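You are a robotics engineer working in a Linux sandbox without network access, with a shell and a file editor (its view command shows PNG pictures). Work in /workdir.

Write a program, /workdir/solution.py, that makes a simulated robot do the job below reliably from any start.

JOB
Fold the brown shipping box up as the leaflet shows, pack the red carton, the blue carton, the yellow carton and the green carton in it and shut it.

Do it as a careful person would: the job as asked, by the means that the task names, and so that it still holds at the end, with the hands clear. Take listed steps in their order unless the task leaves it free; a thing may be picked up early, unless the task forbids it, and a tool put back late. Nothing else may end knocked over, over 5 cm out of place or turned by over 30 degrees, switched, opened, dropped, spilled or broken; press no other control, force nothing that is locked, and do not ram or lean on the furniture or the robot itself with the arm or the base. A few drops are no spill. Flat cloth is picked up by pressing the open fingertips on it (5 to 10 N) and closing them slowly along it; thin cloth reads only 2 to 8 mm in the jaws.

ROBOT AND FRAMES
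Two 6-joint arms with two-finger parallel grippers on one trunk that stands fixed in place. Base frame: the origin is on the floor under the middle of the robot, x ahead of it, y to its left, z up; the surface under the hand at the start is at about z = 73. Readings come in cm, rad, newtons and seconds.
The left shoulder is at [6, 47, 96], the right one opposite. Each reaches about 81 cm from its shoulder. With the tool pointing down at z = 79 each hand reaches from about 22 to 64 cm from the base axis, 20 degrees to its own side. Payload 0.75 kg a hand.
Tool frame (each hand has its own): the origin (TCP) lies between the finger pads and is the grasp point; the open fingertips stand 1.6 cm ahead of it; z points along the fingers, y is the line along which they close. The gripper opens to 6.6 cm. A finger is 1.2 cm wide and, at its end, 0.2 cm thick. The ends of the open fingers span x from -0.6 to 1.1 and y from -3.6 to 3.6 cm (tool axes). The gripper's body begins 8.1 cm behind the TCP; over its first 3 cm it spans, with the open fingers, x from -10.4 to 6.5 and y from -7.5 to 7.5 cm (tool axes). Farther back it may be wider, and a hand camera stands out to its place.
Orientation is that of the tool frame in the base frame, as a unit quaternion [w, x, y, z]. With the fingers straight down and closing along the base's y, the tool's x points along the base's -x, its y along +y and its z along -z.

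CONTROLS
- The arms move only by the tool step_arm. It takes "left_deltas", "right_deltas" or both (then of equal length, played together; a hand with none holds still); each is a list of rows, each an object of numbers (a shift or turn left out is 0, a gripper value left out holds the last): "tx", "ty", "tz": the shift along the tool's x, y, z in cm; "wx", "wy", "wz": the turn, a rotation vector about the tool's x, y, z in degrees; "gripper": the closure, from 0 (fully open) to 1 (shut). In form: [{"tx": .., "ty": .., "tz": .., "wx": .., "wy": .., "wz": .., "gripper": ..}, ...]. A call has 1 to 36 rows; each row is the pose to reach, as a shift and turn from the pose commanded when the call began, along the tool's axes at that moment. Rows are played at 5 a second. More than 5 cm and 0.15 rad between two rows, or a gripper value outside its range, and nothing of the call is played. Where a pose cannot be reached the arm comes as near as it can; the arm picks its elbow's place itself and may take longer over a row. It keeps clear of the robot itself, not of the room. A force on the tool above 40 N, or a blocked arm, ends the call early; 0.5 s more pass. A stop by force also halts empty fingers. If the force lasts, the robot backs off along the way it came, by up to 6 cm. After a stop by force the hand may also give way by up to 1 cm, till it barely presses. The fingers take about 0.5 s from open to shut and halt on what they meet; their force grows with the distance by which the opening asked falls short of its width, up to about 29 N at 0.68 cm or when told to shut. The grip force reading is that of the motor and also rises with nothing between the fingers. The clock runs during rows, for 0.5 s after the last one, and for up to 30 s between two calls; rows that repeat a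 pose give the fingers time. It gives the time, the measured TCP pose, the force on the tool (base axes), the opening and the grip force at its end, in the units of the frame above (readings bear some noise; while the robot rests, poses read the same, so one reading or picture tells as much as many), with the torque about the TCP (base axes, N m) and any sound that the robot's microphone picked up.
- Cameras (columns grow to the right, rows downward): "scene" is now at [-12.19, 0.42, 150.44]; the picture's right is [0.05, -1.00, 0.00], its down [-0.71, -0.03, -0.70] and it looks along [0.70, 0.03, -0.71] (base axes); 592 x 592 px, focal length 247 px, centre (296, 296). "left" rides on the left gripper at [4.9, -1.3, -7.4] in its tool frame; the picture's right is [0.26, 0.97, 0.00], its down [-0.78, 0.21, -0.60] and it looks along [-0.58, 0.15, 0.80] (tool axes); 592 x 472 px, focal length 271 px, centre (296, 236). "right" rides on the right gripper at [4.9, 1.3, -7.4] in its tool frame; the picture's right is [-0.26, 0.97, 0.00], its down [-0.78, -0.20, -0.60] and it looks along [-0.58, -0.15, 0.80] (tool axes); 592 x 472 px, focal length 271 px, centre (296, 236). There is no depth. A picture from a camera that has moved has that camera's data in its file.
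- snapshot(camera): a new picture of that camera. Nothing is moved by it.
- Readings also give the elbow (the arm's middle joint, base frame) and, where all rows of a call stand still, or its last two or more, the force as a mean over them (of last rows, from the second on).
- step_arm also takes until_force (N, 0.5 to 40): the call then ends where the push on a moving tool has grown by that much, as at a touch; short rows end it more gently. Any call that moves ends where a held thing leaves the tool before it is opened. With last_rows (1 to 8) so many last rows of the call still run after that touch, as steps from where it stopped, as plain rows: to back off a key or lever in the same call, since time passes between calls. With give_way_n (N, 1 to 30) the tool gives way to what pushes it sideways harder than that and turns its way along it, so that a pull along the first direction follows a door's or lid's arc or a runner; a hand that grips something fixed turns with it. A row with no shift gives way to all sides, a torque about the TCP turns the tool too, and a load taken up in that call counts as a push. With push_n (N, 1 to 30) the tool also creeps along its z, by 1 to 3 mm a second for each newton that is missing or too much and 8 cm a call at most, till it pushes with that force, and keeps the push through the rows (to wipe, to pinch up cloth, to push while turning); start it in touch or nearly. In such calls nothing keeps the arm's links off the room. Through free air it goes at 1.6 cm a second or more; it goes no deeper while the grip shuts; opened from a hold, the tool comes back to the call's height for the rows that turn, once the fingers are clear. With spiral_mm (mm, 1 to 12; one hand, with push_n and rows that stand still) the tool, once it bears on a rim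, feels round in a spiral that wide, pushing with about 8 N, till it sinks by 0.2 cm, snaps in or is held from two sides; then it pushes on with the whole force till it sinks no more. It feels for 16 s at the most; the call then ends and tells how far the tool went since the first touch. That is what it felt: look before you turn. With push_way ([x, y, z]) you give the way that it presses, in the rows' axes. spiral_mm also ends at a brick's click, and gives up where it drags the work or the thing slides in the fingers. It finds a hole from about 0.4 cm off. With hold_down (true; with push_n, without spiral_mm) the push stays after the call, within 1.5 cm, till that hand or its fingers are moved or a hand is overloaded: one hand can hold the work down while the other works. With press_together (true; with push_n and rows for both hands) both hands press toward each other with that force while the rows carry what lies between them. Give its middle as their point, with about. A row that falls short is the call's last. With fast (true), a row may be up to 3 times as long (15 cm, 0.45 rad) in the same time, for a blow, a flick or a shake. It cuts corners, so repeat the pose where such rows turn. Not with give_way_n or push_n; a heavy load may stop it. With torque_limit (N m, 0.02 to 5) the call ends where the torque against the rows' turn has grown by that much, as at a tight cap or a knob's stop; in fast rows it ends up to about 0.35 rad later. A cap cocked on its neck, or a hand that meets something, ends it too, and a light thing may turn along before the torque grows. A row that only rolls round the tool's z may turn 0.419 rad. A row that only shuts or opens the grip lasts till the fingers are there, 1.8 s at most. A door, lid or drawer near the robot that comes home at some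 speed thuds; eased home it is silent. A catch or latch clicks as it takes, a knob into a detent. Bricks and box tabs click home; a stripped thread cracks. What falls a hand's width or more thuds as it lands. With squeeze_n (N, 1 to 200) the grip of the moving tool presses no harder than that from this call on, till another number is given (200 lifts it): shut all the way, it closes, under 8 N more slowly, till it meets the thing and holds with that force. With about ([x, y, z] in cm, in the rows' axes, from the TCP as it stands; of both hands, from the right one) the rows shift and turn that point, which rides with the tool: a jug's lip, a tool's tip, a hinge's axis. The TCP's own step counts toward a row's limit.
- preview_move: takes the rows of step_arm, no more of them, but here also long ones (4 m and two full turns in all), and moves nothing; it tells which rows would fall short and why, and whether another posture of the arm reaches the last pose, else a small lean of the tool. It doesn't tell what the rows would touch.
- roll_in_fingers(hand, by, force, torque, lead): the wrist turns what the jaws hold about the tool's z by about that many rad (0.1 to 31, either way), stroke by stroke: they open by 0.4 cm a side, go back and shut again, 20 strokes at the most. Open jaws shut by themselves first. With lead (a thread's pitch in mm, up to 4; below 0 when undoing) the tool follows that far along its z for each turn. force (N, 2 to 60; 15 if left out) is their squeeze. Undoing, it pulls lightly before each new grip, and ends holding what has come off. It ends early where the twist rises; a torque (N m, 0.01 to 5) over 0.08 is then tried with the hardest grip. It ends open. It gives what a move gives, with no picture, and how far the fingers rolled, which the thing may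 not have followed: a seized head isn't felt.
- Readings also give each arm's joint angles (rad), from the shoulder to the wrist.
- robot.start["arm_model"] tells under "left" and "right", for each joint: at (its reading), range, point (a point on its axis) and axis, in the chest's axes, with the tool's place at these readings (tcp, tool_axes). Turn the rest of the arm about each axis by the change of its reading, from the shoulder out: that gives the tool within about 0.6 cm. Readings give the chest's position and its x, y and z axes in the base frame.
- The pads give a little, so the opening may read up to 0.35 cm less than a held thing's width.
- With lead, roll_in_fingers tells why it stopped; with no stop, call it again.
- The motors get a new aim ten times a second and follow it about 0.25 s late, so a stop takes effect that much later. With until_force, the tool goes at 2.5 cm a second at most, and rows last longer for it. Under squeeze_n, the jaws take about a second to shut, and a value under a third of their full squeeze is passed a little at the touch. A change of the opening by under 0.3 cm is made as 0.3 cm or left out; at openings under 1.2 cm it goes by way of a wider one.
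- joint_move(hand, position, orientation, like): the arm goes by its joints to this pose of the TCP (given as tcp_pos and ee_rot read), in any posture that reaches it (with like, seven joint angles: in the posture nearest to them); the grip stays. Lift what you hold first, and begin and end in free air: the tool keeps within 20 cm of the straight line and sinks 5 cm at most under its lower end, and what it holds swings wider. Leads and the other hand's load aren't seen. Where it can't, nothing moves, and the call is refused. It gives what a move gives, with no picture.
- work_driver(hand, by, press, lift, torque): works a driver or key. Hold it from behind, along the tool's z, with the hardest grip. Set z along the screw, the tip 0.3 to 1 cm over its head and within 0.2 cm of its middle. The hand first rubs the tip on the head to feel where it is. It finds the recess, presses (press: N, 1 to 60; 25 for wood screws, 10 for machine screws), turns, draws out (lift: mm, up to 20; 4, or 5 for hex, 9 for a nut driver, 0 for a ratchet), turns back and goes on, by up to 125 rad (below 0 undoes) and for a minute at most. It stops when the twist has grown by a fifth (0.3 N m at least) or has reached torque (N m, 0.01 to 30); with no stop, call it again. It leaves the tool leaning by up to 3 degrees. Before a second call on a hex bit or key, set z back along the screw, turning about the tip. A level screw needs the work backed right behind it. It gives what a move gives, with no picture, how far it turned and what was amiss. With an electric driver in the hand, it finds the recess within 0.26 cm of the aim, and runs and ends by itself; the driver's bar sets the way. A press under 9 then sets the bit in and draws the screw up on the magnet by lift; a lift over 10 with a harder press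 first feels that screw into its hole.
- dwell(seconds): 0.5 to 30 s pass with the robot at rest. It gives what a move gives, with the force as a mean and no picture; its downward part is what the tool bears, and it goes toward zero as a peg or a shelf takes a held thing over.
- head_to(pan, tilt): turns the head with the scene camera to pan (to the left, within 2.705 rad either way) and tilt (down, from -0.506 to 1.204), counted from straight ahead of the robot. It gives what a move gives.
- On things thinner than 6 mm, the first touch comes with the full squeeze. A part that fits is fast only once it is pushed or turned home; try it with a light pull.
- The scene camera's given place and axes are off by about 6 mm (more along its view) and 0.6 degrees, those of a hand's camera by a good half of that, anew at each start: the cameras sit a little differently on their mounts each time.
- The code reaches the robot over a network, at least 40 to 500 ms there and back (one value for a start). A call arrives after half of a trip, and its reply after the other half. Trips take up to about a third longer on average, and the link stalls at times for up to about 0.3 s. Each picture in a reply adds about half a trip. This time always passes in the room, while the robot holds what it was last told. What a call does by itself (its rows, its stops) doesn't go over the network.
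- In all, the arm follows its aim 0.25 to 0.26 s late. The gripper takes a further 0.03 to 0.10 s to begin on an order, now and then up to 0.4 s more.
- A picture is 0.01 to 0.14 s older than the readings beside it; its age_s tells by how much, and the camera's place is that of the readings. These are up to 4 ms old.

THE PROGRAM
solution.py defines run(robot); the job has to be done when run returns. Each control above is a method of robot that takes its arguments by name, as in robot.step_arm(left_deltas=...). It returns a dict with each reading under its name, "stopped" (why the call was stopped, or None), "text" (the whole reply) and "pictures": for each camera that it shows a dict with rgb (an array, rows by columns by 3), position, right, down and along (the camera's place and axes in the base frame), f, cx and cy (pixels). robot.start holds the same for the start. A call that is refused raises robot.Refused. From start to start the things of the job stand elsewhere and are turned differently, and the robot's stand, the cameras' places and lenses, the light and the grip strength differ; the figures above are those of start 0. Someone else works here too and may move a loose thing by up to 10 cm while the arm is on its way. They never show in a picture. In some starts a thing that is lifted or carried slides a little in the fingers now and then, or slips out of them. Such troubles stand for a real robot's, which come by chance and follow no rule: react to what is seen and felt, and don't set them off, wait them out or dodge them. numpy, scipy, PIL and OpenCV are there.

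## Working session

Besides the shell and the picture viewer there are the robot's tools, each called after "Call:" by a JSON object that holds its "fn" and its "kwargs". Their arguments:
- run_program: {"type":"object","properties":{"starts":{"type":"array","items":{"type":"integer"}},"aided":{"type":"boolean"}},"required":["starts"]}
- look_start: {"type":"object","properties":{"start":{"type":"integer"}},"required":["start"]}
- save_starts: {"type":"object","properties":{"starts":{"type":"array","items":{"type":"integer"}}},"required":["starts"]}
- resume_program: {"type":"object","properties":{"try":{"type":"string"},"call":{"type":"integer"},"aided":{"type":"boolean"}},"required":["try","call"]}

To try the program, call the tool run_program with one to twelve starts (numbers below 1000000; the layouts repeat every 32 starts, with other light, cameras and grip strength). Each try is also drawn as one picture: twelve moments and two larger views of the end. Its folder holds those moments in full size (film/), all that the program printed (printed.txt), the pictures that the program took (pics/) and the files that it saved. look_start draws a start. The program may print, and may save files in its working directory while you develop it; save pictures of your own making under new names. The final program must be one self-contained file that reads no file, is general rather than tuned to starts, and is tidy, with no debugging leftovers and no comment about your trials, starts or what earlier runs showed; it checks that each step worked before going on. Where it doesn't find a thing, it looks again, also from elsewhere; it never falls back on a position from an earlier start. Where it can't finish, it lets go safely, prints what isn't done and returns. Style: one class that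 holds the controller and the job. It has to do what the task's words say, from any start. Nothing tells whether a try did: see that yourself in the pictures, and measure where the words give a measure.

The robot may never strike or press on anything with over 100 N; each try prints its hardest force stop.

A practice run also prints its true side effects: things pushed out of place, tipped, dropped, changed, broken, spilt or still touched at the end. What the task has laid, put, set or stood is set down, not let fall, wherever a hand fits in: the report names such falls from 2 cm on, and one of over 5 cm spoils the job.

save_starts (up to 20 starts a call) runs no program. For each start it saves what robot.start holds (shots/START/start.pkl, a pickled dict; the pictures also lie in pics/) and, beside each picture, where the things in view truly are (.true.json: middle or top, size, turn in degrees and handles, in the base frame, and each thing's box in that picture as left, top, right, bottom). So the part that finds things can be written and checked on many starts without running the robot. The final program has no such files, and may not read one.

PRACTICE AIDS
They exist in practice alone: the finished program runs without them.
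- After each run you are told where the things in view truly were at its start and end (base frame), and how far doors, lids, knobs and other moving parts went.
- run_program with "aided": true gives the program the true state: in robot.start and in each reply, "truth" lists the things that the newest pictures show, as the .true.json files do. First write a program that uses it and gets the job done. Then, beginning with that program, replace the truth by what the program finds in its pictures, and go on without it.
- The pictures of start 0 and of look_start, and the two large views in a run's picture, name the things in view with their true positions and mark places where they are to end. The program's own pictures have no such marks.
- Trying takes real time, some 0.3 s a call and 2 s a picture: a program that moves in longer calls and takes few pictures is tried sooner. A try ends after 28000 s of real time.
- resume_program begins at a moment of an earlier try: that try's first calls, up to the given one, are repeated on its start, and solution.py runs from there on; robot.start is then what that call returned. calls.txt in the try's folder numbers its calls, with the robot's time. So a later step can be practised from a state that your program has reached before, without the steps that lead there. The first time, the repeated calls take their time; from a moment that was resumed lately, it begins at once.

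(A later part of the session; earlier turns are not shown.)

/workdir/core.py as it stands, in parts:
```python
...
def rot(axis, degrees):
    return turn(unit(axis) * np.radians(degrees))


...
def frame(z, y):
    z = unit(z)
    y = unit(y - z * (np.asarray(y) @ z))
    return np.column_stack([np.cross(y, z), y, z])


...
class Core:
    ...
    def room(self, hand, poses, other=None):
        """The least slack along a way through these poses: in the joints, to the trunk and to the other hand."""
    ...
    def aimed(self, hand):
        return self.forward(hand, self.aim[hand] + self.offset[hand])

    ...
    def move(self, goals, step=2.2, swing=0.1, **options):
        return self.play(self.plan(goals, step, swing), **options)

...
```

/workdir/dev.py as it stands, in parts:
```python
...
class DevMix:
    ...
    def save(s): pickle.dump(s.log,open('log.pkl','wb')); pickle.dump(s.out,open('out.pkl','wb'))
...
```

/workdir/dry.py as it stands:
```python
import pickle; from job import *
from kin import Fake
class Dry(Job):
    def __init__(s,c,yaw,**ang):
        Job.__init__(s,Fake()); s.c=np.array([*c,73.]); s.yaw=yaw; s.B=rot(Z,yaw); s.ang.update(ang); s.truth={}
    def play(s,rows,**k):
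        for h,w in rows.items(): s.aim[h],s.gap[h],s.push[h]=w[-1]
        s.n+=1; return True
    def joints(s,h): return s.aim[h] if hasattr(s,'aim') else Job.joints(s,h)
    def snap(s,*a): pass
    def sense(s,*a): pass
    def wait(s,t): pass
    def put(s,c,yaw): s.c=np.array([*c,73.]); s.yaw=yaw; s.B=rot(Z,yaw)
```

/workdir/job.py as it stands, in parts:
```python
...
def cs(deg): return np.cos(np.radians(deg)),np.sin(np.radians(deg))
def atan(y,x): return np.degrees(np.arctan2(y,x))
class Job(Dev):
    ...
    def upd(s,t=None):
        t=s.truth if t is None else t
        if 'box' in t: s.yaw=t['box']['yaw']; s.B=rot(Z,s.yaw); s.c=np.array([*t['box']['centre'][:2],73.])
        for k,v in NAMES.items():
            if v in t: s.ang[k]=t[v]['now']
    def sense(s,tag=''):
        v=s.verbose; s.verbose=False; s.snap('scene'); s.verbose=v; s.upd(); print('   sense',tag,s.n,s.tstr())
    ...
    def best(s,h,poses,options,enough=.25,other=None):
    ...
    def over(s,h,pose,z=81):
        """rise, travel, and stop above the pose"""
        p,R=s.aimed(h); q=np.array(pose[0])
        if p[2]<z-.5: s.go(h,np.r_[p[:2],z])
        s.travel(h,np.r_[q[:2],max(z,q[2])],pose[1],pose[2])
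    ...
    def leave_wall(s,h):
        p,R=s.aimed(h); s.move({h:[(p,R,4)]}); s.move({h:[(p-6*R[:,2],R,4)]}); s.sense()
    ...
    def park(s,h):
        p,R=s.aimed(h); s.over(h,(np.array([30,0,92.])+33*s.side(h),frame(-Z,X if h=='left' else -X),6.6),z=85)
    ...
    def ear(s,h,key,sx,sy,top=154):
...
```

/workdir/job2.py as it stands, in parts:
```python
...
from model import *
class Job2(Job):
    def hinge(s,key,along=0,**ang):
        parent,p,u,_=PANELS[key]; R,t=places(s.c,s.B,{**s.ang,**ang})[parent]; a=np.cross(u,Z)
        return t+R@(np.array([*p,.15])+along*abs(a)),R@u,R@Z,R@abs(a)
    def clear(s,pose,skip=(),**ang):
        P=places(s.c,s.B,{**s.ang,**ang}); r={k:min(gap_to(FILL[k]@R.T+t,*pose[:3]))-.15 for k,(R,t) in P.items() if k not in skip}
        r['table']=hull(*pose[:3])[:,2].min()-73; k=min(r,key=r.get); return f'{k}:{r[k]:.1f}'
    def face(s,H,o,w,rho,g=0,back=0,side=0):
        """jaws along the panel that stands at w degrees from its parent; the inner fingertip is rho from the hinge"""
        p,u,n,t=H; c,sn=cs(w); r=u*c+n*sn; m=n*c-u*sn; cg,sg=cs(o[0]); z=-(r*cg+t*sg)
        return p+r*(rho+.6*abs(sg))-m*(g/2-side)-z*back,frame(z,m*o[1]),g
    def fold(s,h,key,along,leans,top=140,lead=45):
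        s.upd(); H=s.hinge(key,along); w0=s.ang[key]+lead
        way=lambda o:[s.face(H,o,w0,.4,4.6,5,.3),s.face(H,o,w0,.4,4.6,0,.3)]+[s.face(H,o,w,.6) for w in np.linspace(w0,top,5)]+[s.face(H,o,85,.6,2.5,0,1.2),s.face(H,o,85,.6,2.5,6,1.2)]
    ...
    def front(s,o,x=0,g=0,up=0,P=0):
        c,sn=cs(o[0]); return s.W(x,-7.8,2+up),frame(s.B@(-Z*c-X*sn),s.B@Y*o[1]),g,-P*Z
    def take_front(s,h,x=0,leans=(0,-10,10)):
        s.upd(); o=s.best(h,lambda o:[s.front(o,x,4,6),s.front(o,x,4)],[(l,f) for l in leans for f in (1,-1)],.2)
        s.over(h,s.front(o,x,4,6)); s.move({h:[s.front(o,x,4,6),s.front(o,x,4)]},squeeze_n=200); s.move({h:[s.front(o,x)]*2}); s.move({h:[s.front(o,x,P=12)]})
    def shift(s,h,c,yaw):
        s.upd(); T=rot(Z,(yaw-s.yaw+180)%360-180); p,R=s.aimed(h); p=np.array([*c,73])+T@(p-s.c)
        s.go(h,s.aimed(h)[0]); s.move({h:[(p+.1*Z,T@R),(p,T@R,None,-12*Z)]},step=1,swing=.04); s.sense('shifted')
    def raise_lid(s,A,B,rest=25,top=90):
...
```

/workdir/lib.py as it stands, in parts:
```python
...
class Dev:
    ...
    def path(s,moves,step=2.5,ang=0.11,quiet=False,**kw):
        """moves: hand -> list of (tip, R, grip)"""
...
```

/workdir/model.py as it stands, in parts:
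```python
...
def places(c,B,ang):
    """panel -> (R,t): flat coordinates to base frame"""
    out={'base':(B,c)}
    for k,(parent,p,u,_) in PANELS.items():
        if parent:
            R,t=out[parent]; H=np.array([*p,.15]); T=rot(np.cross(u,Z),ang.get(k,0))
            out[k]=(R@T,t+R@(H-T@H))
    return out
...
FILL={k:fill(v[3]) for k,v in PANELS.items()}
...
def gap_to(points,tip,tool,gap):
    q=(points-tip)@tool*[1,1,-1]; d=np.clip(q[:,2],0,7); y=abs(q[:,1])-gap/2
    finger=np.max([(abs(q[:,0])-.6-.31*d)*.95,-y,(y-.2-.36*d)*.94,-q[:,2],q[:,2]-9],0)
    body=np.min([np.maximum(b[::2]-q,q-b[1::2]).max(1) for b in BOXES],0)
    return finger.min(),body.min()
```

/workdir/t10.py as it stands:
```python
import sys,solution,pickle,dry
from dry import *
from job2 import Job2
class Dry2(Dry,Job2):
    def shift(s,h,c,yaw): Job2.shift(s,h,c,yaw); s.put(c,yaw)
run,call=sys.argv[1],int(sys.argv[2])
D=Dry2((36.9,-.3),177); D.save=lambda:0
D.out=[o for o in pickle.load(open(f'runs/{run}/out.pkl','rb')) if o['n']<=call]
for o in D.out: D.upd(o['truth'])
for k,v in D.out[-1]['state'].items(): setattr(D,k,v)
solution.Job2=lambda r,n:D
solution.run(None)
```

```bash
cd /workdir && cat >> job2.py <<'E'
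    def side_grip(s,o,y=0,g=0,up=0,P=0,sx=1):
        c,sn=cs(o[0]); return s.W(9.65*sx,y,2+up),frame(s.B@(-Z*c+Y*sn),s.B@X*o[1]),g,-P*Z
    def take_side(s,h,y,leans,flips=(1,-1)):
        s.upd(); o=s.best(h,lambda o:[s.side_grip(o,y,4,6),s.side_grip(o,y,4)],[(l,f) for l in leans for f in flips],.15)
        print('   clear',s.clear(s.side_grip(o,y,4),('sR',)),s.clear(s.side_grip(o,y),('sR',)))
        s.over(h,s.side_grip(o,y,4,6)); s.move({h:[s.side_grip(o,y,4,6),s.side_grip(o,y,4)]},squeeze_n=200); s.move({h:[s.side_grip(o,y)]*2}); s.move({h:[s.side_grip(o,y,P=12)]})
E
cat > solution.py <<'E'
import sys; sys.path.insert(0,'/workdir')
from job2 import *
def run(robot):
    d=Job2(robot,'055_start0'); h='left'; r='right'
    try:
        p,R=d.aimed(h); d.move({h:[(p+6*Z,R,4)]}); d.park(r)
        d.take_side(h,-1.5,(42,)); d.shift(h,(36.5,2),176)
        d.ear(r,'beR',1,1); d.ear(r,'beL',-1,1)
        d.shift(h,(40,9),176)
        d.raise_lid(h,r)
    finally: d.save()
E
python3 t10.py 055_start0 272
```

```text
   option (42, 1) [0.39]
   clear iw:-0.3 iw:-0.3
   option (-10, 1) [-0.02 -0.02 -0.01 -0.01 -0.02 -0.02]
       (0, 1) j1=0.59 b4.7 h4.1 | j1=0.51 b4.4 h3.0 | j1=0.52 b4.1 h3.0 | j1=0.47 b4.4 h1.4 | j1=0.43 b3.6 h0.5 | j1=0.41 b1.4 h0.2 | j1=0.57 b5.1 h3.6
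       (0, -1) j1=0.59 b6.4 h4.1 | j1=0.51 b2.4 h3.0 | j1=0.52 b2.3 h3.0 | j1=0.47 b2.3 h1.4 | j1=0.43 b2.3 h0.5 | j5=0.04 b1.4 h0.4 | j1=0.57 b6.3 h3.6
       (-10, 1) j1=0.60 b3.4 h3.4 | j1=0.52 b2.6 h2.6 | j1=0.52 b2.4 h2.6 | j1=0.52 b2.6 h1.4 | j1=0.51 b2.0 h0.8 | j1=0.51 b0.6 h0.6 | j1=0.60 b3.8 h3.2
       (-10, -1) j1=0.60 b4.5 h3.4 | j1=0.52 b0.5 h2.6 | j1=0.52 b0.4 h2.6 | j1=0.52 b0.4 h1.4 | j1=0.51 b0.4 h0.8 | j5=0.08 b0.6 h0.7 | j1=0.60 b4.4 h3.2
       (10, 1) j1=0.55 b6.1 h4.5 | j1=0.48 b6.0 h3.5 | j1=0.49 b5.8 h3.5 | j1=0.40 b6.3 h1.4 | j1=0.32 b5.1 h0.3 | j1=0.28 b2.2 h0.1 | j1=0.51 b6.5 h3.7
       (10, -1) j1=0.56 b7.6 h4.5 | j1=0.48 b3.9 h3.5 | j1=0.49 b3.8 h3.5 | j1=0.40 b3.9 h1.4 | j1=0.32 b3.7 h0.3 | j5=0.02 b2.2 h0.3 | j1=0.51 b7.6 h3.7Traceback (most recent call last):
  File "/workdir/t10.py", line 12, in <module>
    solution.run(None)
    ~~~~~~~~~~~~^^^^^^
  File "/workdir/solution.py", line 8, in run
    d.ear(r,'beR',1,1); d.ear(r,'beL',-1,1)
    ~~~~~^^^^^^^^^^^^^
  File "/workdir/job.py", line 146, in ear
    o=s.best(h,lambda o:[s.ear_pose(sx,sy,o,e0,4,4,w,place),s.ear_pose(sx,sy,o,e0,4,0,w,place)]+[s.ear_pose(sx,sy,o,e) for e in np.linspace(e0,top,4)]+[s.ear_pose(sx,sy,o,90,3,4)],[(l,f) for l in (0,-10,10) for f in (1,-1)],.2)
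  File "/workdir/job.py", line 30, in best
    if ms[k]<0: raise Failure('no option')
                ^^^^^^^^^^^^^^^^^^^^^^^^^^
core.Failure: no option
```

```bash
cd /workdir && cat > solution.py <<'E'
import sys; sys.path.insert(0,'/workdir')
from job2 import *
def run(robot):
    d=Job2(robot,'055_start0'); h='left'; r='right'
    try:
        p,R=d.aimed(h); d.move({h:[(p+6*Z,R,4)]}); d.park(r)
        d.take_front(h,-6.5,(-4,)); d.shift(h,(36.5,2),176)
        d.ear(r,'beR',1,1); d.leave_wall(h); d.park(r); d.take_front(h,6,(15,)); d.ear(r,'beL',-1,1)
        d.leave_wall(h); d.park(r); d.take_front(h); d.shift(h,(40,9),176)
        d.raise_lid(h,r)
    finally: d.save()
E
python3 t10.py 055_start0 272
```

```text
   option (-4, 1) [0.22]
   option (-10, -1) [-0.1   0.04  0.04  0.08 -0.05  0.02]
   held  45:77/89 90:77/89 120:77/89 154:77/89 
   option (15, -1) [0.05 0.58]
   option (-10, 1) [ 0.03 -0.1   0.13  0.05 -1.12 -0.12]
   held  45:70/89 90:70/89 120:70/89 154:70/89 
   option (0, 1) [0.47]
   option (0, 1) [0.6]
```

Call:
{"fn": "resume_program", "kwargs": {"try": "055_start0", "call": 272, "aided": true}}

```text
start 0: the program ran to its end; ended at 706 s after 66 calls; force stops 0; side effects: spares parcel front is still touched; spares parcel inner is still touched; picture: runs/056_start0/film.png
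truly, at the start (base frame, cm): brown shipping box middle [43.1, 3.1, 73.1], turned 161.0 degrees; red carton middle [51.0, 33.5, 74.2], turned -124.0 degrees; brown shipping box inside top [43.1, 3.0, 73.3], turned 161.0 degrees; blue carton middle [40.9, 43.4, 74.2], turned 110.0 degrees; yellow carton middle [37.6, -35.3, 73.9], turned 110.0 degrees; green carton middle [61.9, -40.6, 74.1], turned -74.0 degrees; brown shipping box lid middle [36.3, -16.4, 73.1], turned to 0.0 degrees (shut 90.0, open 0.0); brown shipping box back wall middle [39.6, -6.9, 73.1], turned to -0.0 degrees (shut 90.0, open 0.0); brown shipping box left lid wing middle [46.6, -20.3, 73.1], turned to 0.0 degrees (shut 90.0, open 0.0); brown shipping box right front ear middle [35.3, 17.2, 73.1], turned to -0.0 degrees (shut 90.0, open 0.0); brown shipping box lid flap middle [33.1, -25.4, 73.1], turned to 0.0 degrees (shut 90.0, open 0.0); brown shipping box left back ear middle [51.0, -10.8, 73.1], turned to 0.0 degrees (shut 90.0, open 0.0); brown shipping box right lid wing middle [25.8, -13.0, 73.1], turned to 0.0 degrees (shut 90.0, open 0.0); brown shipping box wall top middle [47.5, 15.7, 73.1], turned to -0.0 degrees (shut 90.0, open 0.0); brown shipping box front wall middle [46.6, 13.1, 73.1], turned to -0.0 degrees (shut 90.0, open 0.0); brown shipping box inner wall middle [48.4, 18.2, 73.1], turned to -0.0 degrees (shut 90.0, open 0.0)
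truly, at the end (base frame, cm): brown shipping box middle [40.0, 8.7, 73.1], turned 176.0 degrees; red carton middle [51.0, 33.5, 74.2], turned -124.0 degrees; brown shipping box inside top [40.0, 8.5, 73.3], turned 176.0 degrees; blue carton middle [40.9, 43.4, 74.2], turned 110.0 degrees; yellow carton middle [37.2, -36.9, 73.9], turned 113.0 degrees; brown shipping box inner wall middle [40.6, 16.2, 75.7], turned to 99.9 degrees (shut 90.0, open 0.0); brown shipping box wall top middle [40.6, 16.5, 78.0], turned to 80.6 degrees (shut 90.0, open 0.0); brown shipping box front wall middle [40.6, 16.8, 75.6], turned to 89.6 degrees (shut 90.0, open 0.0); brown shipping box left front ear middle [47.3, 16.0, 75.6], turned to 89.6 degrees (shut 90.0, open 0.0); brown shipping box lid flap middle [38.0, -18.6, 84.0], turned to 1.4 degrees (shut 90.0, open 0.0); brown shipping box left side middle [49.7, 8.0, 75.6], turned to 88.8 degrees (shut 90.0, open 0.0); brown shipping box right side middle [30.3, 9.4, 75.6], turned to 88.8 degrees (shut 90.0, open 0.0); brown shipping box lid middle [38.6, -10.3, 79.3], turned to -0.1 degrees (shut 90.0, open 0.0); brown shipping box left back ear middle [46.4, 0.4, 75.6], turned to 90.8 degrees (shut 90.0, open 0.0); brown shipping box right back ear middle [32.5, 1.3, 75.6], turned to 88.3 degrees (shut 90.0, open 0.0); brown shipping box back wall middle [39.3, -1.6, 74.3], turned to 29.4 degrees (shut 90.0, open 0.0)
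truly, parts that move: brown shipping box lid turns from 90 (shut) to 0 (open) degrees: 0 at the start, -0.4 to 13.5 on the way, -0.1 at the end; brown shipping box back wall turns from 90 (shut) to 0 (open) degrees: -0 at the start, -1.3 to 29.4 on the way, 29.4 at the end; brown shipping box left lid wing turns from 90 (shut) to 0 (open) degrees: 0 at the start, 0 to 1.1 on the way, 1 at the end; brown shipping box right front ear turns from 90 (shut) to 0 (open) degrees: -0 at the start, -0 to 90.1 on the way, 89.6 at the end; brown shipping box lid flap turns from 90 (shut) to 0 (open) degrees: 0 at the start, 0 to 2.2 on the way, 1.4 at the end; brown shipping box left back ear turns from 90 (shut) to 0 (open) degrees: 0 at the start, 0 to 154.5 on the way, 90.8 at the end; brown shipping box right lid wing turns from 90 (shut) to 0 (open) degrees: 0 at the start, 0 to 0.5 on the way, 0.4 at the end; brown shipping box wall top turns from 90 (shut) to 0 (open) degrees: -0 at the start, -0 to 85.6 on the way, 80.6 at the end
feR=90 feL=90 beR=88 beL=70 fw=90 wt=82 iw=97
   option (15, -1) [0.05 0.58]
   option (-10, 1) [ 0.06 -0.07  0.14  0.06 -4.87 -0.14]
   held  45:46/89 90:91/89 120:120/89 154:154/89 [36.7, 1.9, 73.2] 178.0 t1 sR=89 sL=89 feR=90 feL=90 beR=88 beL=154 fw=90 wt=82 iw=98 bw=-1
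   sense  313 [36.7, 1.9, 73.1] 178.0 t0 sR=89 sL=89 feR=90 feL=90 beR=88 beL=91 fw=90 wt=82 iw=98
   sense  316 [36.7, 2.3, 73.2] 178.0 t0 sR=89 sL=89 feR=90 beR=88 beL=91 fw=90 wt=80 iw=99 wL=1
   option (0, 1) [0.48]
   sense shifted 325 [39.8, 8.5, 73.2] 176.0 t0 sR=89 sL=89 feR=90 feL=90 beR=88 beL=91 fw=90 wt=81 iw=100
   option (0, 1) [0.6]
#326 L[-0.06 -8.72  2.2 ] e[0.09 0.19 0.27] F[-4.  3.  1.] w0.8/29 | [39.8, 8.8, 74.3] 175.0 t8 sR=89 sL=89 feR=90 feL=90 beR=88 beL=91 fw=90 wt=81 iw=100 bw=-1
   sense tilted 327 [39.8, 8.8, 74.3] 175.0 t8 sR=89 sL=89 feR=90 feL=90 beR=88 beL=91 fw=90 wt=81 iw=100 bw=-1
#328 R[-0.53 31.78  8.25] e[ 0.05 -0.24  0.25] F[-2.  0.  3.] w4.6/0 | [39.8, 8.8, 74.3] 175.0 t8 sR=89 sL=89 feR=90 feL=90 beL=91 fw=90 wt=81 iw=100
#329 R[-0.45 28.32  4.06] e[ 0.07 -0.2   0.3 ] F[4. 2. 2.] w4.6/0 | [39.8, 8.9, 74.3] 176.0 t8 sR=89 sL=89 feR=90 feL=90 fw=90 wt=81 iw=100 wL=1
#330 snap right  [39.8, 8.9, 74.3] 176.0 t8 sR=89 sL=89 feL=90 fw=90 wt=81 iw=100 wL=1
#331 L[ 0.08 -8.24  2.04] e[0.11 0.07 0.04] F[ 4. -3. 12.] w0.8/29 R[-0.6 28.   6.3] e[-0.09 -0.23  0.32] F[-1. -1. -4.] w4.6/0 | [40.0, 8.7, 73.3] 176.0 t1 sR=89 sL=89 feL=90 fw=90 wt=81 iw=100 lid=7 wL=1
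#332 R[-0.34 21.96 16.89] e[ 0.07 -0.04  0.12] F[ 0.  2. -5.] w4.6/0 | [40.0, 8.7, 73.3] 176.0 t1 sR=89 sL=89 feL=90 fw=90 wt=81 iw=100 lid=14 flap=2 wL=1
#333 R[-0.24 14.32 21.98] e[0.03 0.25 0.14] F[ 4.  4. -2.] w4.6/0 | [40.0, 8.7, 73.4] 176.0 t1 sR=89 sL=89 feL=90 fw=90 wt=81 iw=100 lid=13 flap=2 wL=1
#334 R[ 0.03  6.89 23.35] e[0.17 0.15 0.21] F[ 5.  7. -1.] w4.6/0 | [40.0, 8.7, 73.3] 176.0 t1 sR=89 sL=89 feL=90 fw=90 wt=81 iw=100 lid=12 flap=2 wL=1
#335 R[-0.26 19.95 18.9 ] e[0.11 0.01 0.31] F[-4. -5. -1.] w4.6/0 | [40.0, 8.7, 73.2] 176.0 t0 sR=89 sL=89 feL=90 fw=90 wt=81 iw=100 lid=4 flap=2 wL=1
#336 R[-0.49 26.6  10.27] e[-0.   -0.19  0.35] F[-2. -0.  1.] w4.6/0 | [40.0, 8.7, 73.2] 176.0 t0 sR=89 sL=89 feL=90 fw=90 wt=81 iw=100 flap=1 wL=1
#337 R[-0.49 31.76 14.24] e[ 0.08 -0.03  0.32] F[-4. -1. -3.] w4.6/0 | [40.0, 8.7, 73.1] 176.0 t0 sR=89 sL=89 feL=90 beR=88 beL=91 fw=90 wt=81 iw=100 flap=1
   sense  338 [40.0, 8.7, 73.1] 176.0 t0 sR=89 sL=89 feL=90 beL=91 fw=90 wt=81 iw=100 bw=29 flap=1
```

```bash
cd /workdir && cat > solution.py <<'E'
import sys; sys.path.insert(0,'/workdir')
from job2 import *
def run(robot):
    d=Job2(robot,'056_start0'); h='left'; r='right'
    try:
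        d.fold(r,'wR',0,(30,40,20,50)); d.fold(r,'wL',0,(30,40,20,50)); d.fold(r,'flap',0,(0,15,30,-15))
    finally: d.save()
E
python3 t10.py 056_start0 338
```

```text
   option (50, -1) [-2.39 -2.39 -2.37 -2.37 -2.34 -2.34 -1.98 -1.93]
       (30, 1) j2=0.52 b-7.2 h28.2 | j1=0.48 b-5.7 h25.9 | j3=0.45 b-4.5 h25.6 | j3=0.00! b-1.0 h23.8 | j3=0.00! b-0.9 h29.4 | j3=0.00! b-2.6 h41.5 | j1=0.29 b10.5 h21.8 | j4=0.23 b1.5 h22.6 | j4=0.24 b1.3 h25.8
       (30, -1) j2=0.52 b-7.2 h28.2 | j1=0.48 b-5.7 h25.9 | j3=0.46 b-4.5 h25.6 | j3=0.00! b-1.0 h22.1 | j3=0.00! b1.8 h20.6 | j3=0.00! b8.3 h20.9 | j3=0.00! b12.1 h22.3 | j3=0.00! b2.2 h22.7 | j3=0.00! b1.5 h24.9
       (40, 1) j3=0.23 b-7.1 h29.0 | j3=0.17 b-5.5 h26.1 | j3=0.13 b-4.2 h26.3 | j3=0.00! b0.3 h27.1 | j3=0.00! b-1.0 h32.2 | j3=0.00! b-3.2 h42.7 | j3=0.00! b-0.8 h45.1 | j3=0.00! b-0.9 h30.0 | j3=0.00! b-1.6 h35.2
       (40, -1) j3=0.23 b-7.1 h29.0 | j3=0.17 b-5.5 h26.1 | j3=0.13 b-4.2 h26.3 | j3=0.00! b0.3 h25.7 | j3=0.00! b3.7 h28.8 | j3=0.00! b5.5 h22.5 | j3=0.00! b10.5 h23.1 | j3=0.00! b2.4 h27.7 | j3=0.00! b2.2 h33.4
       (20, 1) j2=0.65 b-7.0 h27.2 | j1=0.51 b-5.7 h24.7 | j1=0.56 b-4.4 h23.8 | j4=0.12 b-1.6 h21.8 | j5=0.00! b0.4 h19.4 | j5=0.00! b5.4 h19.0 | j5=0.00! b10.6 h19.4 | j5=0.00! b-1.0 h19.9 | j5=0.00! b2.5 h23.0
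       (20, -1) j2=0.65 b-7.0 h26.6 | j1=0.51 b-5.7 h23.6 | j1=0.56 b-4.4 h23.0 | j4=0.12 b-1.6 h19.9 | j4=0.33 b3.2 h17.5 | j1=0.51 b7.1 h17.1 | j1=0.26 b10.8 h16.9 | j4=0.15 b1.8 h18.0 | j4=0.27 b2.2 h21.3
       (50, 1) j3=0.00! b-6.5 h30.0 | j3=0.00! b-4.5 h26.7 | j3=0.00! b-2.9 h27.1 | j3=0.00! b-0.3 h30.2 | j3=0.00! b-1.0 h35.4 | j3=0.00! b-3.7 h44.2 | j2=0.00! b-7.3 h54.1 | j3=0.00! b-0.3 h33.7 | j3=0.00! b-3.1 h40.2
       (50, -1) j3=0.00! b-6.6 h29.9 | j3=0.00! b-4.5 h26.7 | j3=0.00! b-2.9 h27.1 | j3=0.00! b-0.3 h29.1 | j3=0.00! b2.2 h34.1 | j3=0.00! b5.3 h36.2 | j3=0.00! b8.5 h24.4 | j3=0.00! b0.8 h32.9 | j3=0.00! b1.6 h40.2Traceback (most recent call last):
  File "/workdir/t10.py", line 12, in <module>
    solution.run(None)
    ~~~~~~~~~~~~^^^^^^
  File "/workdir/solution.py", line 6, in run
    d.fold(r,'wR',0,(30,40,20,50)); d.fold(r,'wL',0,(30,40,20,50)); d.fold(r,'flap',0,(0,15,30,-15))
    ~~~~~~^^^^^^^^^^^^^^^^^^^^^^^^
  File "/workdir/job2.py", line 17, in fold
    o=s.best(h,way,[(l,f) for l in leans for f in (1,-1)],.2); w=way(o)
  File "/workdir/job.py", line 30, in best
    if ms[k]<0: raise Failure('no option')
                ^^^^^^^^^^^^^^^^^^^^^^^^^^
core.Failure: no option
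```

```bash
cd /workdir && cat > s1.py <<'E'
import sys,itertools,time
from dry import *
from job2 import Job2
class D2(Dry,Job2): pass
d=D2((40,9),176,sR=89,sL=89,fw=90,wt=85,iw=95,bw=float(sys.argv[1]),feR=90,feL=90,beR=90,beL=90); d.offset={h:np.zeros(6) for h in HANDS}
def score(key,leans,top=140):
    H=d.hinge(key,0); best=(-9,0)
    for l in leans:
        for f in (1,-1):
            o=(l,f); way=[d.face(H,o,45,.4,4.6,4,.3)]+[d.face(H,o,w,.6) for w in (45,90,top)]
            m=d.room('right',way)
            if m>best[0]: best=(m,o)
    return best
for x,y in ((36,5),(42,5),(42,12),(48,5),(48,12)):
    for yaw in (135,150,165,180,195,210,225):
        d.put((x,y),yaw)
        r=[score('wR',(0,15,30,45,60)),score('wL',(0,15,30,45,60)),score('flap',(0,15,30,-15,-30))]
        print(x,y,yaw,' '.join(f'{m:5.2f}{o}' for m,o in r),flush=True)
E
time (python3 s1.py 29 > /tmp/a.txt & python3 s1.py 50 > /tmp/b.txt; wait); paste /tmp/a.txt /tmp/b.txt
```

```text
36 5 135 -0.85(45, -1) -0.08(15, -1)  0.06(-30, 1)	36 5 135  0.31(60, -1)  0.70(45, 1) -0.50(-30, 1)
36 5 150 -0.85(45, 1)  0.59(30, 1) -0.11(30, 1)	36 5 150  0.33(30, -1)  0.62(45, 1) -0.31(-15, 1)
36 5 165 -0.80(60, -1)  0.32(30, 1)  0.06(30, 1)	36 5 165  0.68(45, -1)  0.40(60, 1) -0.52(30, -1)
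36 5 180 -0.06(45, 1)  0.27(60, -1)  0.19(30, -1)	36 5 180  0.60(45, -1)  0.27(60, -1) -0.86(30, -1)
36 5 195  0.38(60, 1) -8.15(45, -1)  0.13(30, 1)	36 5 195  0.43(45, -1) -9.000  0.11(30, -1)
36 5 210  0.33(60, 1) -9.000  0.25(30, 1)	36 5 210  0.40(60, 1) -9.000  0.15(30, -1)
36 5 225 -0.24(60, -1) -9.000  0.24(30, 1)	36 5 225  0.17(60, 1) -9.000  0.17(30, 1)
42 5 135 -0.83(15, -1)  0.60(30, 1) -0.58(0, 1)	42 5 135  0.50(60, -1)  0.71(60, 1) -0.98(30, 1)
42 5 150 -0.56(30, -1)  0.45(30, 1) -0.86(0, -1)	42 5 150  0.68(60, -1)  0.56(60, 1) -0.13(30, -1)
42 5 165 -0.01(60, -1)  0.19(45, 1)  0.06(30, -1)	42 5 165  0.59(45, -1)  0.40(60, 1) -0.68(30, -1)
42 5 180  0.18(60, 1)  0.09(60, -1)  0.13(30, -1)	42 5 180  0.47(45, -1) -9.000 -0.56(15, -1)
42 5 195  0.43(60, 1) -6.32(60, -1)  0.17(30, 1)	42 5 195  0.33(60, 1) -9.000  0.03(30, -1)
42 5 210  0.12(60, 1) -9.000  0.17(30, 1)	42 5 210  0.24(60, 1) -9.000  0.07(30, -1)
42 5 225 -0.12(15, -1) -9.000  0.14(30, 1)	42 5 225 -0.88(0, 1) -9.000  0.09(30, 1)
42 12 135 -0.85(45, -1)  0.53(45, 1) -4.85(30, 1)	42 12 135  0.31(60, -1)  0.62(60, 1) -2.90(15, 1)
42 12 150 -0.56(30, -1)  0.52(45, 1) -0.12(30, -1)	42 12 150  0.56(60, -1)  0.52(60, 1) -3.94(0, 1)
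42 12 165 -0.01(60, 1)  0.23(45, 1) -0.69(-15, -1)	42 12 165  0.61(60, -1)  0.24(60, 1) -2.54(15, -1)
42 12 180  0.23(45, -1) -5.53(60, -1) -2.96(-15, -1)	42 12 180  0.47(60, -1) -9.000 -2.84(0, 1)
42 12 195  0.33(60, 1) -9.000 -2.33(30, -1)	42 12 195  0.32(60, 1) -9.000 -0.64(15, -1)
42 12 210 -0.62(45, -1) -9.000 -0.23(15, -1)	42 12 210 -1.99(60, -1) -9.000 -1.90(30, -1)
42 12 225 -0.24(45, -1) -9.000 -1.59(30, -1)	42 12 225 -2.49(0, 1) -9.000 -0.28(30, -1)
48 5 135 -0.05(30, -1)  0.54(45, 1) -0.15(-30, 1)	48 5 135  0.52(60, -1)  0.67(60, 1) -0.81(-15, 1)
48 5 150 -0.01(45, -1)  0.39(45, 1) -1.57(-15, -1)	48 5 150  0.69(60, -1)  0.48(60, 1) -3.22(30, -1)
48 5 165  0.34(30, -1)  0.13(60, -1) -2.20(30, -1)	48 5 165  0.53(60, -1)  0.04(60, -1) -0.60(-30, -1)
48 5 180  0.23(60, 1) -6.08(45, -1)  0.03(30, -1)	48 5 180  0.37(60, -1) -9.000 -2.28(30, -1)
48 5 195  0.25(60, 1) -9.000  0.06(30, 1)	48 5 195  0.29(60, 1) -9.000 -1.43(30, -1)
48 5 210 -0.78(30, -1) -9.000  0.05(30, 1)	48 5 210 -1.66(15, 1) -9.000 -0.20(30, -1)
48 5 225 -0.24(60, -1) -9.000 -1.80(30, -1)	48 5 225 -0.24(0, 1) -9.000 -1.37(30, -1)
48 12 135 -0.14(45, -1)  0.53(45, 1) -4.41(-30, 1)	48 12 135  0.25(60, -1)  0.51(60, 1) -2.83(30, 1)
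48 12 150 -0.01(45, -1)  0.37(45, 1) -5.12(0, -1)	48 12 150  0.49(60, -1)  0.34(60, 1) -1.78(30, -1)
48 12 165  0.43(45, -1) -0.06(60, -1) -0.85(-30, -1)	48 12 165  0.48(60, -1) -9.000 -3.52(15, 1)
48 12 180  0.16(45, -1) -6.93(60, -1) -0.94(30, -1)	48 12 180  0.34(60, -1) -9.000 -8.29(0, 1)
48 12 195  0.13(60, 1) -9.000 -3.52(0, -1)	48 12 195 -2.87(60, 1) -9.000 -2.33(30, -1)
48 12 210 -0.67(0, 1) -9.000 -0.77(15, -1)	48 12 210 -2.58(0, 1) -9.000 -0.73(30, -1)
48 12 225 -0.80(0, 1) -9.000 -9.000	48 12 225 -5.95(60, -1) -9.000 -8.58(30, -1)
real	0m58.576s
user	1m40.397s
sys	0m0.212s
```

```bash
cd /workdir && cat > s2.py <<'E'
from dry import *
from job2 import *
class D2(Dry,Job2): pass
d=D2((40,9),176,sR=89,sL=89,fw=90,wt=85,iw=95,bw=50,feR=90,feL=90,beR=90,beL=90)
for flap in (0,85):
  d.ang['flap']=flap
  for rho in (.6,1.6):
    print('flap',flap,'rho',rho)
    for along in (-3,-1,1,3):
        o=''
        for l in (0,20,30,45,60,75):
            for f in (1,-1):
                H=d.hinge('wR',along); P=places(d.c,d.B,d.ang); pts=np.vstack([FILL[k]@P[k][0].T+P[k][1] for k in ('lid','flap','wL','bw','sR','beR')])
                w=90
                while w<170 and min(gap_to(pts[np.linalg.norm(np.cross(pts-H[0],H[3]),axis=1)>1.5],*d.face(H,(l,f),w+1,rho,.3)))>.15: w+=1
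                o+=f' {w:3d}'
            o+=' |'
        print(along,o)
E
python3 s2.py
```

```text
flap 0 rho 0.6
-3  141 141 | 137 137 | 134 134 | 124 124 |  90  90 |  90  90 |
-1  141 141 | 138 138 | 133 133 | 125 125 | 110  90 |  93  90 |
1  141 141 | 137 137 | 133 133 | 125 125 | 111 111 |  93  90 |
3  141 141 | 137 137 | 133 133 | 131 131 | 126 126 |  93  93 |
flap 0 rho 1.6
-3  144 144 | 141 141 | 137 137 | 129 129 | 106 103 |  90  90 |
-1  144 144 | 141 141 | 137 137 | 129 129 | 117 103 | 101  90 |
1  144 144 | 141 141 | 137 137 | 129 129 | 117 117 | 105  92 |
3  144 144 | 141 141 | 137 137 | 135 135 | 135 135 | 113 113 |
flap 85 rho 0.6
-3  141 141 | 136 130 | 130 107 | 105  90 |  90  90 |  90  90 |
-1  141 141 | 138 125 | 114 114 | 100 100 |  90  90 |  90  90 |
1  141 137 | 116 116 | 109 109 |  90  90 |  90  90 |  90  90 |
3  141 137 | 100 100 |  90  90 |  90  90 |  90  90 |  90  90 |
flap 85 rho 1.6
-3  144 144 | 139 136 | 136 118 | 111  95 |  90  90 |  90  90 |
-1  144 144 | 141 132 | 119 119 | 110 110 |  90  90 |  90  90 |
1  144 141 | 121 121 | 120 120 |  95  95 |  90  90 |  90  90 |
3  144 141 | 115 115 |  99  99 |  90  90 |  90  90 |  90  90 |
```

```bash
cd /workdir && cat > solution.py <<'E'
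import sys; sys.path.insert(0,'/workdir')
from job2 import *
def run(robot):
    d=Job2(robot,'056_start0'); h='left'; r='right'
    try:
        p,R=d.aimed(r); d.move({r:[(p-4*R[:,2]-.5*Z,R),(p-8*R[:,2]-.5*Z,R)]}); d.park(r); d.sense()
        if not robot: d.ang['bw']=48
        d.shift(h,(40,6),160)
        d.fold(r,'wR',3,(45,35,55),130); d.fold(r,'wL',3,(45,35,55),130)
    finally: d.save()
E
python3 t10.py 056_start0 335
```

```text
   option (45, -1) [-0.52  0.59]
   clear ['flap:3.1', 'lid:0.2', 'lid:0.3', 'lid:0.3', 'lid:0.3', 'lid:0.2', 'flap:-0.1', 'lid:0.4', 'flap:3.3']
   option (45, 1) [0.36]
   clear ['flap:3.1', 'lid:0.2', 'lid:0.3', 'lid:0.3', 'lid:0.3', 'lid:0.2', 'flap:-0.1', 'lid:0.4', 'flap:3.3']
```

Call:
{"fn": "resume_program", "kwargs": {"try": "056_start0", "call": 335, "aided": true}}

```text
start 0: the program crashed; ended at 713 s after 6 calls; force stops 0; side effects: spares parcel front is still touched; spares parcel inner is still touched; picture: runs/057_start0/film.png
truly, at the start (base frame, cm): brown shipping box middle [43.1, 3.1, 73.1], turned 161.0 degrees; red carton middle [51.0, 33.5, 74.2], turned -124.0 degrees; brown shipping box inside top [43.1, 3.0, 73.3], turned 161.0 degrees; blue carton middle [40.9, 43.4, 74.2], turned 110.0 degrees; yellow carton middle [37.6, -35.3, 73.9], turned 110.0 degrees; green carton middle [61.9, -40.6, 74.1], turned -74.0 degrees; brown shipping box lid middle [36.3, -16.4, 73.1], turned to 0.0 degrees (shut 90.0, open 0.0); brown shipping box back wall middle [39.6, -6.9, 73.1], turned to -0.0 degrees (shut 90.0, open 0.0); brown shipping box left lid wing middle [46.6, -20.3, 73.1], turned to 0.0 degrees (shut 90.0, open 0.0); brown shipping box right front ear middle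 [35.3, 17.2, 73.1], turned to -0.0 degrees (shut 90.0, open 0.0); brown shipping box lid flap middle [33.1, -25.4, 73.1], turned to 0.0 degrees (shut 90.0, open 0.0); brown shipping box left back ear middle [51.0, -10.8, 73.1], turned to 0.0 degrees (shut 90.0, open 0.0); brown shipping box right lid wing middle [25.8, -13.0, 73.1], turned to 0.0 degrees (shut 90.0, open 0.0); brown shipping box wall top middle [47.5, 15.7, 73.1], turned to -0.0 degrees (shut 90.0, open 0.0); brown shipping box front wall middle [46.6, 13.1, 73.1], turned to -0.0 degrees (shut 90.0, open 0.0); brown shipping box inner wall middle [48.4, 18.2, 73.1], turned to -0.0 degrees (shut 90.0, open 0.0)
truly, at the end (base frame, cm): brown shipping box middle [40.1, 6.2, 73.1], turned 160.0 degrees; red carton middle [51.0, 33.5, 74.2], turned -124.0 degrees; brown shipping box inside top [40.1, 6.0, 73.3], turned 160.0 degrees; blue carton middle [40.9, 43.4, 74.2], turned 110.0 degrees; yellow carton middle [37.2, -36.9, 73.9], turned 113.0 degrees; green carton middle [61.9, -40.6, 74.1], turned -74.0 degrees; brown shipping box inner wall middle [42.7, 13.2, 75.7], turned to 100.1 degrees (shut 90.0, open 0.0); brown shipping box wall top middle [42.8, 13.5, 78.0], turned to 80.4 degrees (shut 90.0, open 0.0); brown shipping box front wall middle [42.9, 13.8, 75.6], turned to 89.9 degrees (shut 90.0, open 0.0); brown shipping box left front ear middle [49.2, 11.2, 75.6], turned to 89.6 degrees (shut 90.0, open 0.0); brown shipping box right front ear middle [36.4, 15.9, 75.6], turned to 89.6 degrees (shut 90.0, open 0.0); brown shipping box left side middle [49.2, 2.8, 75.6], turned to 88.8 degrees (shut 90.0, open 0.0); brown shipping box right side middle [31.0, 9.5, 75.6], turned to 88.8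 degrees (shut 90.0, open 0.0); brown shipping box left back ear middle [44.0, -3.5, 75.6], turned to 90.8 degrees (shut 90.0, open 0.0); brown shipping box lid flap middle [30.5, -20.2, 82.6], turned to 1.4 degrees (shut 90.0, open 0.0); brown shipping box right back ear middle [30.8, 1.1, 75.6], turned to 88.3 degrees (shut 90.0, open 0.0)
truly, parts that move: brown shipping box lid turns from 90 (shut) to 0 (open) degrees: 0 at the start, -0.9 to 13.5 on the way, -0.9 at the end; brown shipping box back wall turns from 90 (shut) to 0 (open) degrees: -0 at the start, -1.3 to 26 on the way, 26 at the end; brown shipping box left lid wing turns from 90 (shut) to 0 (open) degrees: 0 at the start, 0 to 1.1 on the way, 1 at the end; brown shipping box right front ear turns from 90 (shut) to 0 (open) degrees: -0 at the start, -0 to 90 on the way, 89.6 at the end; brown shipping box lid flap turns from 90 (shut) to 0 (open) degrees: 0 at the start, 0 to 2.2 on the way, 1.4 at the end; brown shipping box left back ear turns from 90 (shut) to 0 (open) degrees: 0 at the start, 0 to 90.8 on the way, 90.8 at the end; brown shipping box right lid wing turns from 90 (shut) to 0 (open) degrees: 0 at the start, 0 to 0.5 on the way, 0.4 at the end; brown shipping box wall top turns from 90 (shut) to 0 (open) degrees: -0 at the start, -0 to 83.9 on the way, 80.4 at the end
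   sense  338 [40.0, 8.7, 73.1] 176.0 t0 sR=89 sL=89 feR=90 fw=90 wt=81 iw=100 bw=26 flap=1
   sense shifted 341 [40.1, 6.2, 73.1] 160.0 t0 sR=89 sL=89 feR=90 beR=88 beL=91 fw=90 wt=80 iw=100 bw=26 flap=1
   option (35, -1) [-0.51 -0.51 -0.45 -0.45 -0.64 -0.64]
       (45, 1) j4=0.68 b-1.5 h27.0 | j4=0.60 b-3.1 h24.4 | j4=0.59 b-0.7 h24.6 | j4=0.37 b0.9 h22.9 | j5=0.00! b1.8 h22.0 | j5=0.00! b3.4 h21.3 | j5=0.00! b3.6 h20.7 | j5=0.00! b1.0 h21.8 | j5=0.00! b3.3 h25.6
       (45, -1) j4=0.68 b-1.5 h27.0 | j4=0.60 b-3.1 h24.4 | j4=0.59 b-0.7 h24.6 | j4=0.37 b0.9 h22.6 | j4=0.32 b2.0 h20.2 | j4=0.48 b2.9 h19.7 | j4=0.70 b3.3 h19.6 | j4=0.32 b1.1 h20.5 | j4=0.49 b3.3 h24.5
       (35, 1) j5=0.58 b-1.4 h26.1 | j5=0.67 b-3.0 h24.0 | j5=0.59 b-0.3 h23.6 | j5=0.25 b1.3 h21.1 | j5=0.00! b2.1 h20.0 | j5=0.00! b3.5 h19.1 | j5=0.00! b5.1 h19.0 | j5=0.00! b1.3 h19.9 | j5=0.00! b3.5 h23.0
       (35, -1) j4=0.86 b-1.4 h26.1 | j4=0.75 b-3.0 h23.8 | j4=0.75 b-0.3 h22.6 | j4=0.60 b1.3 h20.1 | j4=0.58 b2.4 h17.6 | j4=0.69 b3.5 h17.1 | j1=0.78 b4.7 h17.0 | j4=0.57 b1.4 h17.8 | j4=0.75 b3.5 h21.1
       (55, 1) j2=0.54 b-1.9 h27.9 | j4=0.52 b-3.3 h24.9 | j4=0.49 b-1.4 h25.1 | j4=0.19 b0.3 h24.8 | j5=0.00! b1.8 h23.5 | j5=0.00! b1.9 h22.5 | j5=0.00! b1.5 h23.1 | j5=0.00! b0.8 h23.9 | j5=0.00! b3.0 h26.9
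       (55, -1) j2=0.54 b-1.9 h27.9 | j4=0.52 b-3.3 h24.9 | j4=0.49 b-1.4 h25.1 | j4=0.19 b0.3 h24.8 | j4=0.06 b1.6 h22.8 | j4=0.32 b2.0 h22.3 | j4=0.58 b1.8 h22.2 | j4=0.04 b0.8 h23.0 | j4=0.22 b2.8 h26.6
Traceback (most recent call last):
  File "solution.py", line 9, in run
    d.fold(r,'wR',3,(45,35,55),130); d.fold(r,'wL',3,(45,35,55),130)
    ~~~~~~^^^^^^^^^^^^^^^^^^^^^^^^^
  File "/workdir/job2.py", line 17, in fold
    o=s.best(h,way,[(l,f) for l in leans for f in (1,-1)],.2); w=way(o)
  File "/workdir/job.py", line 30, in best
    if ms[k]<0: raise Failure('no option')
                ^^^^^^^^^^^^^^^^^^^^^^^^^^
core.Failure: no option
```

```bash
cd /workdir && python3 - <<'E'
import pickle,numpy as np
from core import *
for run in ('056','057'):
  for o in pickle.load(open(f'runs/{run}_start0/out.pkl','rb')):
    t=o['truth']
    if o['n']>=329 and 'lid' in t and 'box' in t:
        B=rot(Z,t['box']['yaw']); p=B.T@(np.array(t['lid']['pivot'])-t['box']['centre']); print(o['n'],p.round(1),np.degrees(np.arctan2(p[2],p[1]-8.15)).round(),t['lid']['now'],o['right']['F'])
E
```

```text
329 [ 0.1 12.9  1.7] 20.0 -0.4 [-3.8 -1.3  2.1]
331 [-0.  12.9  0.8] 9.0 7.1 [ 0.9  0.8 -4.5]
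332 [ 0.1 12.1  2.9] 36.0 13.5 [-0.5 -1.5 -4.7]
333 [ 0.1 10.7  4.2] 58.0 13.1 [-4.5 -3.6 -2.3]
334 [-0.   9.   4.9] 80.0 11.8 [-5.1 -6.1 -1.2]
335 [ 0.  11.3  3.7] 49.0 3.5 [ 4.3  4.3 -1.3]
336 [ 0.  12.3  2.3] 29.0 -0.1 [1.8 0.2 1.2]
337 [ 0.  12.3  2.4] 30.0 -0.1 [ 4.4  0.7 -3.1]
329 [ 0.1 12.9  1.7] 20.0 -0.4 [-3.8 -1.3  2.1]
331 [-0.  12.9  0.8] 9.0 7.1 [ 0.9  0.8 -4.5]
332 [ 0.1 12.1  2.9] 36.0 13.5 [-0.5 -1.5 -4.7]
333 [ 0.1 10.7  4.2] 58.0 13.1 [-4.5 -3.6 -2.3]
334 [-0.   9.   4.9] 80.0 11.8 [-5.1 -6.1 -1.2]
335 [ 0.  11.3  3.7] 49.0 3.5 [ 4.3  4.3 -1.3]
336 [ 0.  12.5  2.1] 26.0 -0.8 [ 5.3  2.7 -0.9]
337 [ 0.  12.5  2.1] 26.0 -0.8 [ 3.8  1.8 -0.8]
339 [ 0.  12.5  2. ] 25.0 -0.8 [ 2.8  2.  -0.7]
340 [ 0.  12.5  2.2] 27.0 -0.9 [ 3.2  1.7 -1.4]
```

```bash
cd /workdir && python3 - <<'E'
s=open('job2.py').read()
s=s.replace("class Job2(Job):\n","""class Job2(Job):
    def upd(s,t=None):
        t=s.truth if t is None else t; Job.upd(s,t)
        if 'lid' in t and 'back wall' not in t:
            p=s.B.T@(np.array(t['lid']['pivot'])-s.c); s.ang['bw']=atan(p[2]-.12,p[1]-8.15)
""")
open('job2.py','w').write(s)
E
cat > solution.py <<'E'
import sys; sys.path.insert(0,'/workdir')
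from job2 import *
def run(robot):
    d=Job2(robot,'057_start0'); h='left'; r='right'
    try:
        d.shift(h,(40,6),155); d.fold(r,'wL',2,(30,40,20),133); d.park(r)
        d.shift(h,(46.5,8),172); d.fold(r,'wR',2,(30,40,20),133); d.park(r)
    finally: d.save()
E
python3 t10.py 057_start0 341
```

```text
   option (30, 1) [0.45]
   clear ['lid:3.3', 'lid:0.2', 'lid:0.3', 'lid:0.3', 'lid:0.3', 'lid:0.2', 'flap:-0.0', 'lid:0.3', 'flap:4.2']
   option (40, -1) [-0.04 -0.04 -4.48  0.06 -0.49  0.  ]
   clear ['lid:2.9', 'lid:0.2', 'lid:0.4', 'lid:0.4', 'lid:0.4', 'lid:0.3', 'flap:-0.5', 'lid:0.4', 'flap:3.6']
```

```bash
cd /workdir && cat > s1.py <<'E'
import sys,itertools,time
from dry import *
from job2 import Job2
class D2(Dry,Job2): pass
d=D2((40,9),176,sR=89,sL=89,fw=90,wt=85,iw=95,bw=27,feR=90,feL=90,beR=90,beL=90); d.offset={h:np.zeros(6) for h in HANDS}
def score(key,leans,top=135):
    H=d.hinge(key,float(sys.argv[1])); out=[]
    for l in leans:
        best=-1
        for f in (1,-1):
            o=(l,f); way=[d.face(H,o,40,.4,4.6,3,.3)]+[d.face(H,o,w,.6) for w in (40,90,top)]
            best=max(best,d.room('right',way))
        out.append(best)
    return ' '.join(f'{int(m*100):3d}' if m>0 else '  -' for m in out)
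for x,y in ((38,5),(42,5),(46,5),(42,12),(46,12)):
    for yaw in (140,150,160,170,180,190):
        d.put((x,y),yaw)
        print(x,y,yaw,score('wR',(-10,0,10,20,30,45)),'|',score('wL',(0,10,20,30,45)),'|',round(max(d.room('left',[d.front((l,f),x_)]) for l in (0,15) for f in (1,-1) for x_ in (0,)),2),flush=True)
E
time (python3 s1.py -2 > /tmp/a.txt & python3 s1.py 2 > /tmp/b.txt; wait); paste /tmp/a.txt /tmp/b.txt
```

```text
38 5 140   -   -   -   -   -   - |  23  37  49  49  36 | 0.5	38 5 140   -   -   -   -   -   - |  36  34  32  21  16 | 0.5
38 5 150   -   -   -   -   -   - |   0  19  34  46  33 | 0.53	38 5 150   -   -   -   -   -   - |  17  32  45  57  32 | 0.53
38 5 160   -   -   -   -   -   - |   -   -  11  28  23 | 0.53	38 5 160   -   -   -   -   -   - |   -   8  25  38  21 | 0.53
38 5 170   -   -   -   -   -   - |   -   -   -   -  13 | 0.56	38 5 170   -   -   -   -   -   - |   -   -   -  12  10 | 0.56
38 5 180   -   -   -   -   -   - |   -   -   -   -   - | 0.57	38 5 180   -   -   -   -   -   - |   -   -   -   -   - | 0.57
38 5 190   -   -   -   -   -   - |   -   -   -   -   - | 0.57	38 5 190   -   -   -   -   -   - |   -   -   -   -   - | 0.57
42 5 140   -   -   -   -   -   - |  10  26  40  51  40 | 0.43	42 5 140   -   -   -   -   -   - |  25  39  52  63  40 | 0.43
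42 5 150   -   -   -   -   -   - |   -   2  21  36  34 | 0.46	42 5 150   -   -   -   -   -   - |   0  19  34  47  33 | 0.46
42 5 160   -   -   -   -   -   - |   -   -   -  12  22 | 0.48	42 5 160   -   -   -   -   -   - |   -   -   7  25  19 | 0.48
42 5 170   -   -   -   -   -   - |   -   -   -   -   8 | 0.5	42 5 170   -   -   -   -   -   - |   -   -   -   -   5 | 0.5
42 5 180   -   -   -   -   -   - |   -   -   -   -   - | 0.51	42 5 180   -   -   -   -   -   3 |   -   -   -   -   - | 0.51
42 5 190   -   -   -  10  25   - |   -   -   -   -   - | 0.51	42 5 190   -   -  13  24  21   7 |   -   -   -   -   - | 0.51
46 5 140   -   -   -   -   -   - |   -  13  29  42  44 | 0.33	46 5 140   -   -   -   -   -   - |  11  28  42  54  42 | 0.33
46 5 150   -   -   -   -   -   - |   -   -   4  23  35 | 0.37	46 5 150   -   -   -   -   -   - |   -   -  21  36  32 | 0.37
46 5 160   -   -   -   -   -   - |   -   -   -   -  21 | 0.4	46 5 160   -   -   -   -   -   - |   -   -   -   7  19 | 0.4
46 5 170   -   -   -   -   -   - |   -   -   -   -   - | 0.43	46 5 170   -   -   -   -   -   1 |   -   -   -   -   - | 0.43
46 5 180   -   -   -  15  27   7 |   -   -   -   -   - | 0.44	46 5 180   -   -  14  26  36   4 |   -   -   -   -   - | 0.44
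46 5 190   -   -   -   -  11   4 |   -   -   -   -   - | 0.44	46 5 190   -   -   -   8  16   9 |   -   -   -   -   - | 0.44
42 12 140   -   -   -   -   -   - |   -  15  31  43  52 | 0.51	42 12 140   -   -   -   -   -   - |  14  31  44  55  49 | 0.51
42 12 150   -   -   -   -   -   - |   -   -   8  27  43 | 0.47	42 12 150   -   -   -   -   -   - |   -   5  25  40  45 | 0.47
42 12 160   -   -   -   -   -   - |   -   -   -   -  26 | 0.48	42 12 160   -   -   -   -   -   - |   -   -   -  14  33 | 0.48
42 12 170   -   -   -   -   -   - |   -   -   -   -   - | 0.51	42 12 170   -   -   -   -   -   - |   -   -   -   -   8 | 0.51
42 12 180   -   -   -   -   -   - |   -   -   -   -   - | 0.54	42 12 180   -   -   -   -   -   3 |   -   -   -   -   - | 0.54
42 12 190   -   -   -   -   6   - |   -   -   -   -   - | 0.57	42 12 190   -   -   -   1  18   - |   -   -   -   -   - | 0.57
46 12 140   -   -   -   -   -   - |   -   -  19  33  48 | 0.45	46 12 140   -   -   -   -   -   - |   -  18  34  47  54 | 0.45
46 12 150   -   -   -   -   -   - |   -   -   -  12  34 | 0.49	46 12 150   -   -   -   -   -   - |   -   -   8  28  46 | 0.49
46 12 160   -   -   -   -   -   - |   -   -   -   -  11 | 0.52	46 12 160   -   -   -   -   -   - |   -   -   -   -  25 | 0.52
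46 12 170   -   -   -   -   -   - |   -   -   -   -   - | 0.54	46 12 170   -   -   -   -   -   1 |   -   -   -   -   - | 0.54
46 12 180   -   -   -   -   9  14 |   -   -   -   -   - | 0.56	46 12 180   -   -   -   6  23  10 |   -   -   -   -   - | 0.56
46 12 190   -   -   -   -   -   0 |   -   -   -   -   - | 0.56	46 12 190   -   -   -   -   -   2 |   -   -   -   -   - | 0.56
real	0m29.957s
user	0m45.803s
sys	0m0.192s
```

```bash
cd /workdir && cat > solution.py <<'E'
import sys; sys.path.insert(0,'/workdir')
from job2 import *
def run(robot):
    d=Job2(robot,'057_start0'); h='left'; r='right'
    try:
        d.shift(h,(40,6),155); d.fold(r,'wL',2,(30,40,20),133,40); d.park(r); d.sense()
        d.shift(h,(46,5),180); d.fold(r,'wR',2,(30,40,20),133,40); d.park(r); d.sense()
    finally: d.save()
E
python3 t10.py 057_start0 341
```

```text
   option (30, 1) [0.42]
   clear ['lid:3.3', 'lid:0.2', 'lid:0.3', 'lid:0.3', 'lid:0.3', 'lid:0.2', 'flap:-0.0', 'lid:0.3', 'flap:4.2']
   option (30, -1) [-1.38  0.2  -1.56  0.08 -1.22  0.15]
   clear ['lid:3.3', 'lid:0.2', 'lid:0.3', 'lid:0.3', 'lid:0.3', 'lid:0.2', 'flap:-0.0', 'lid:0.3', 'flap:4.2']
```

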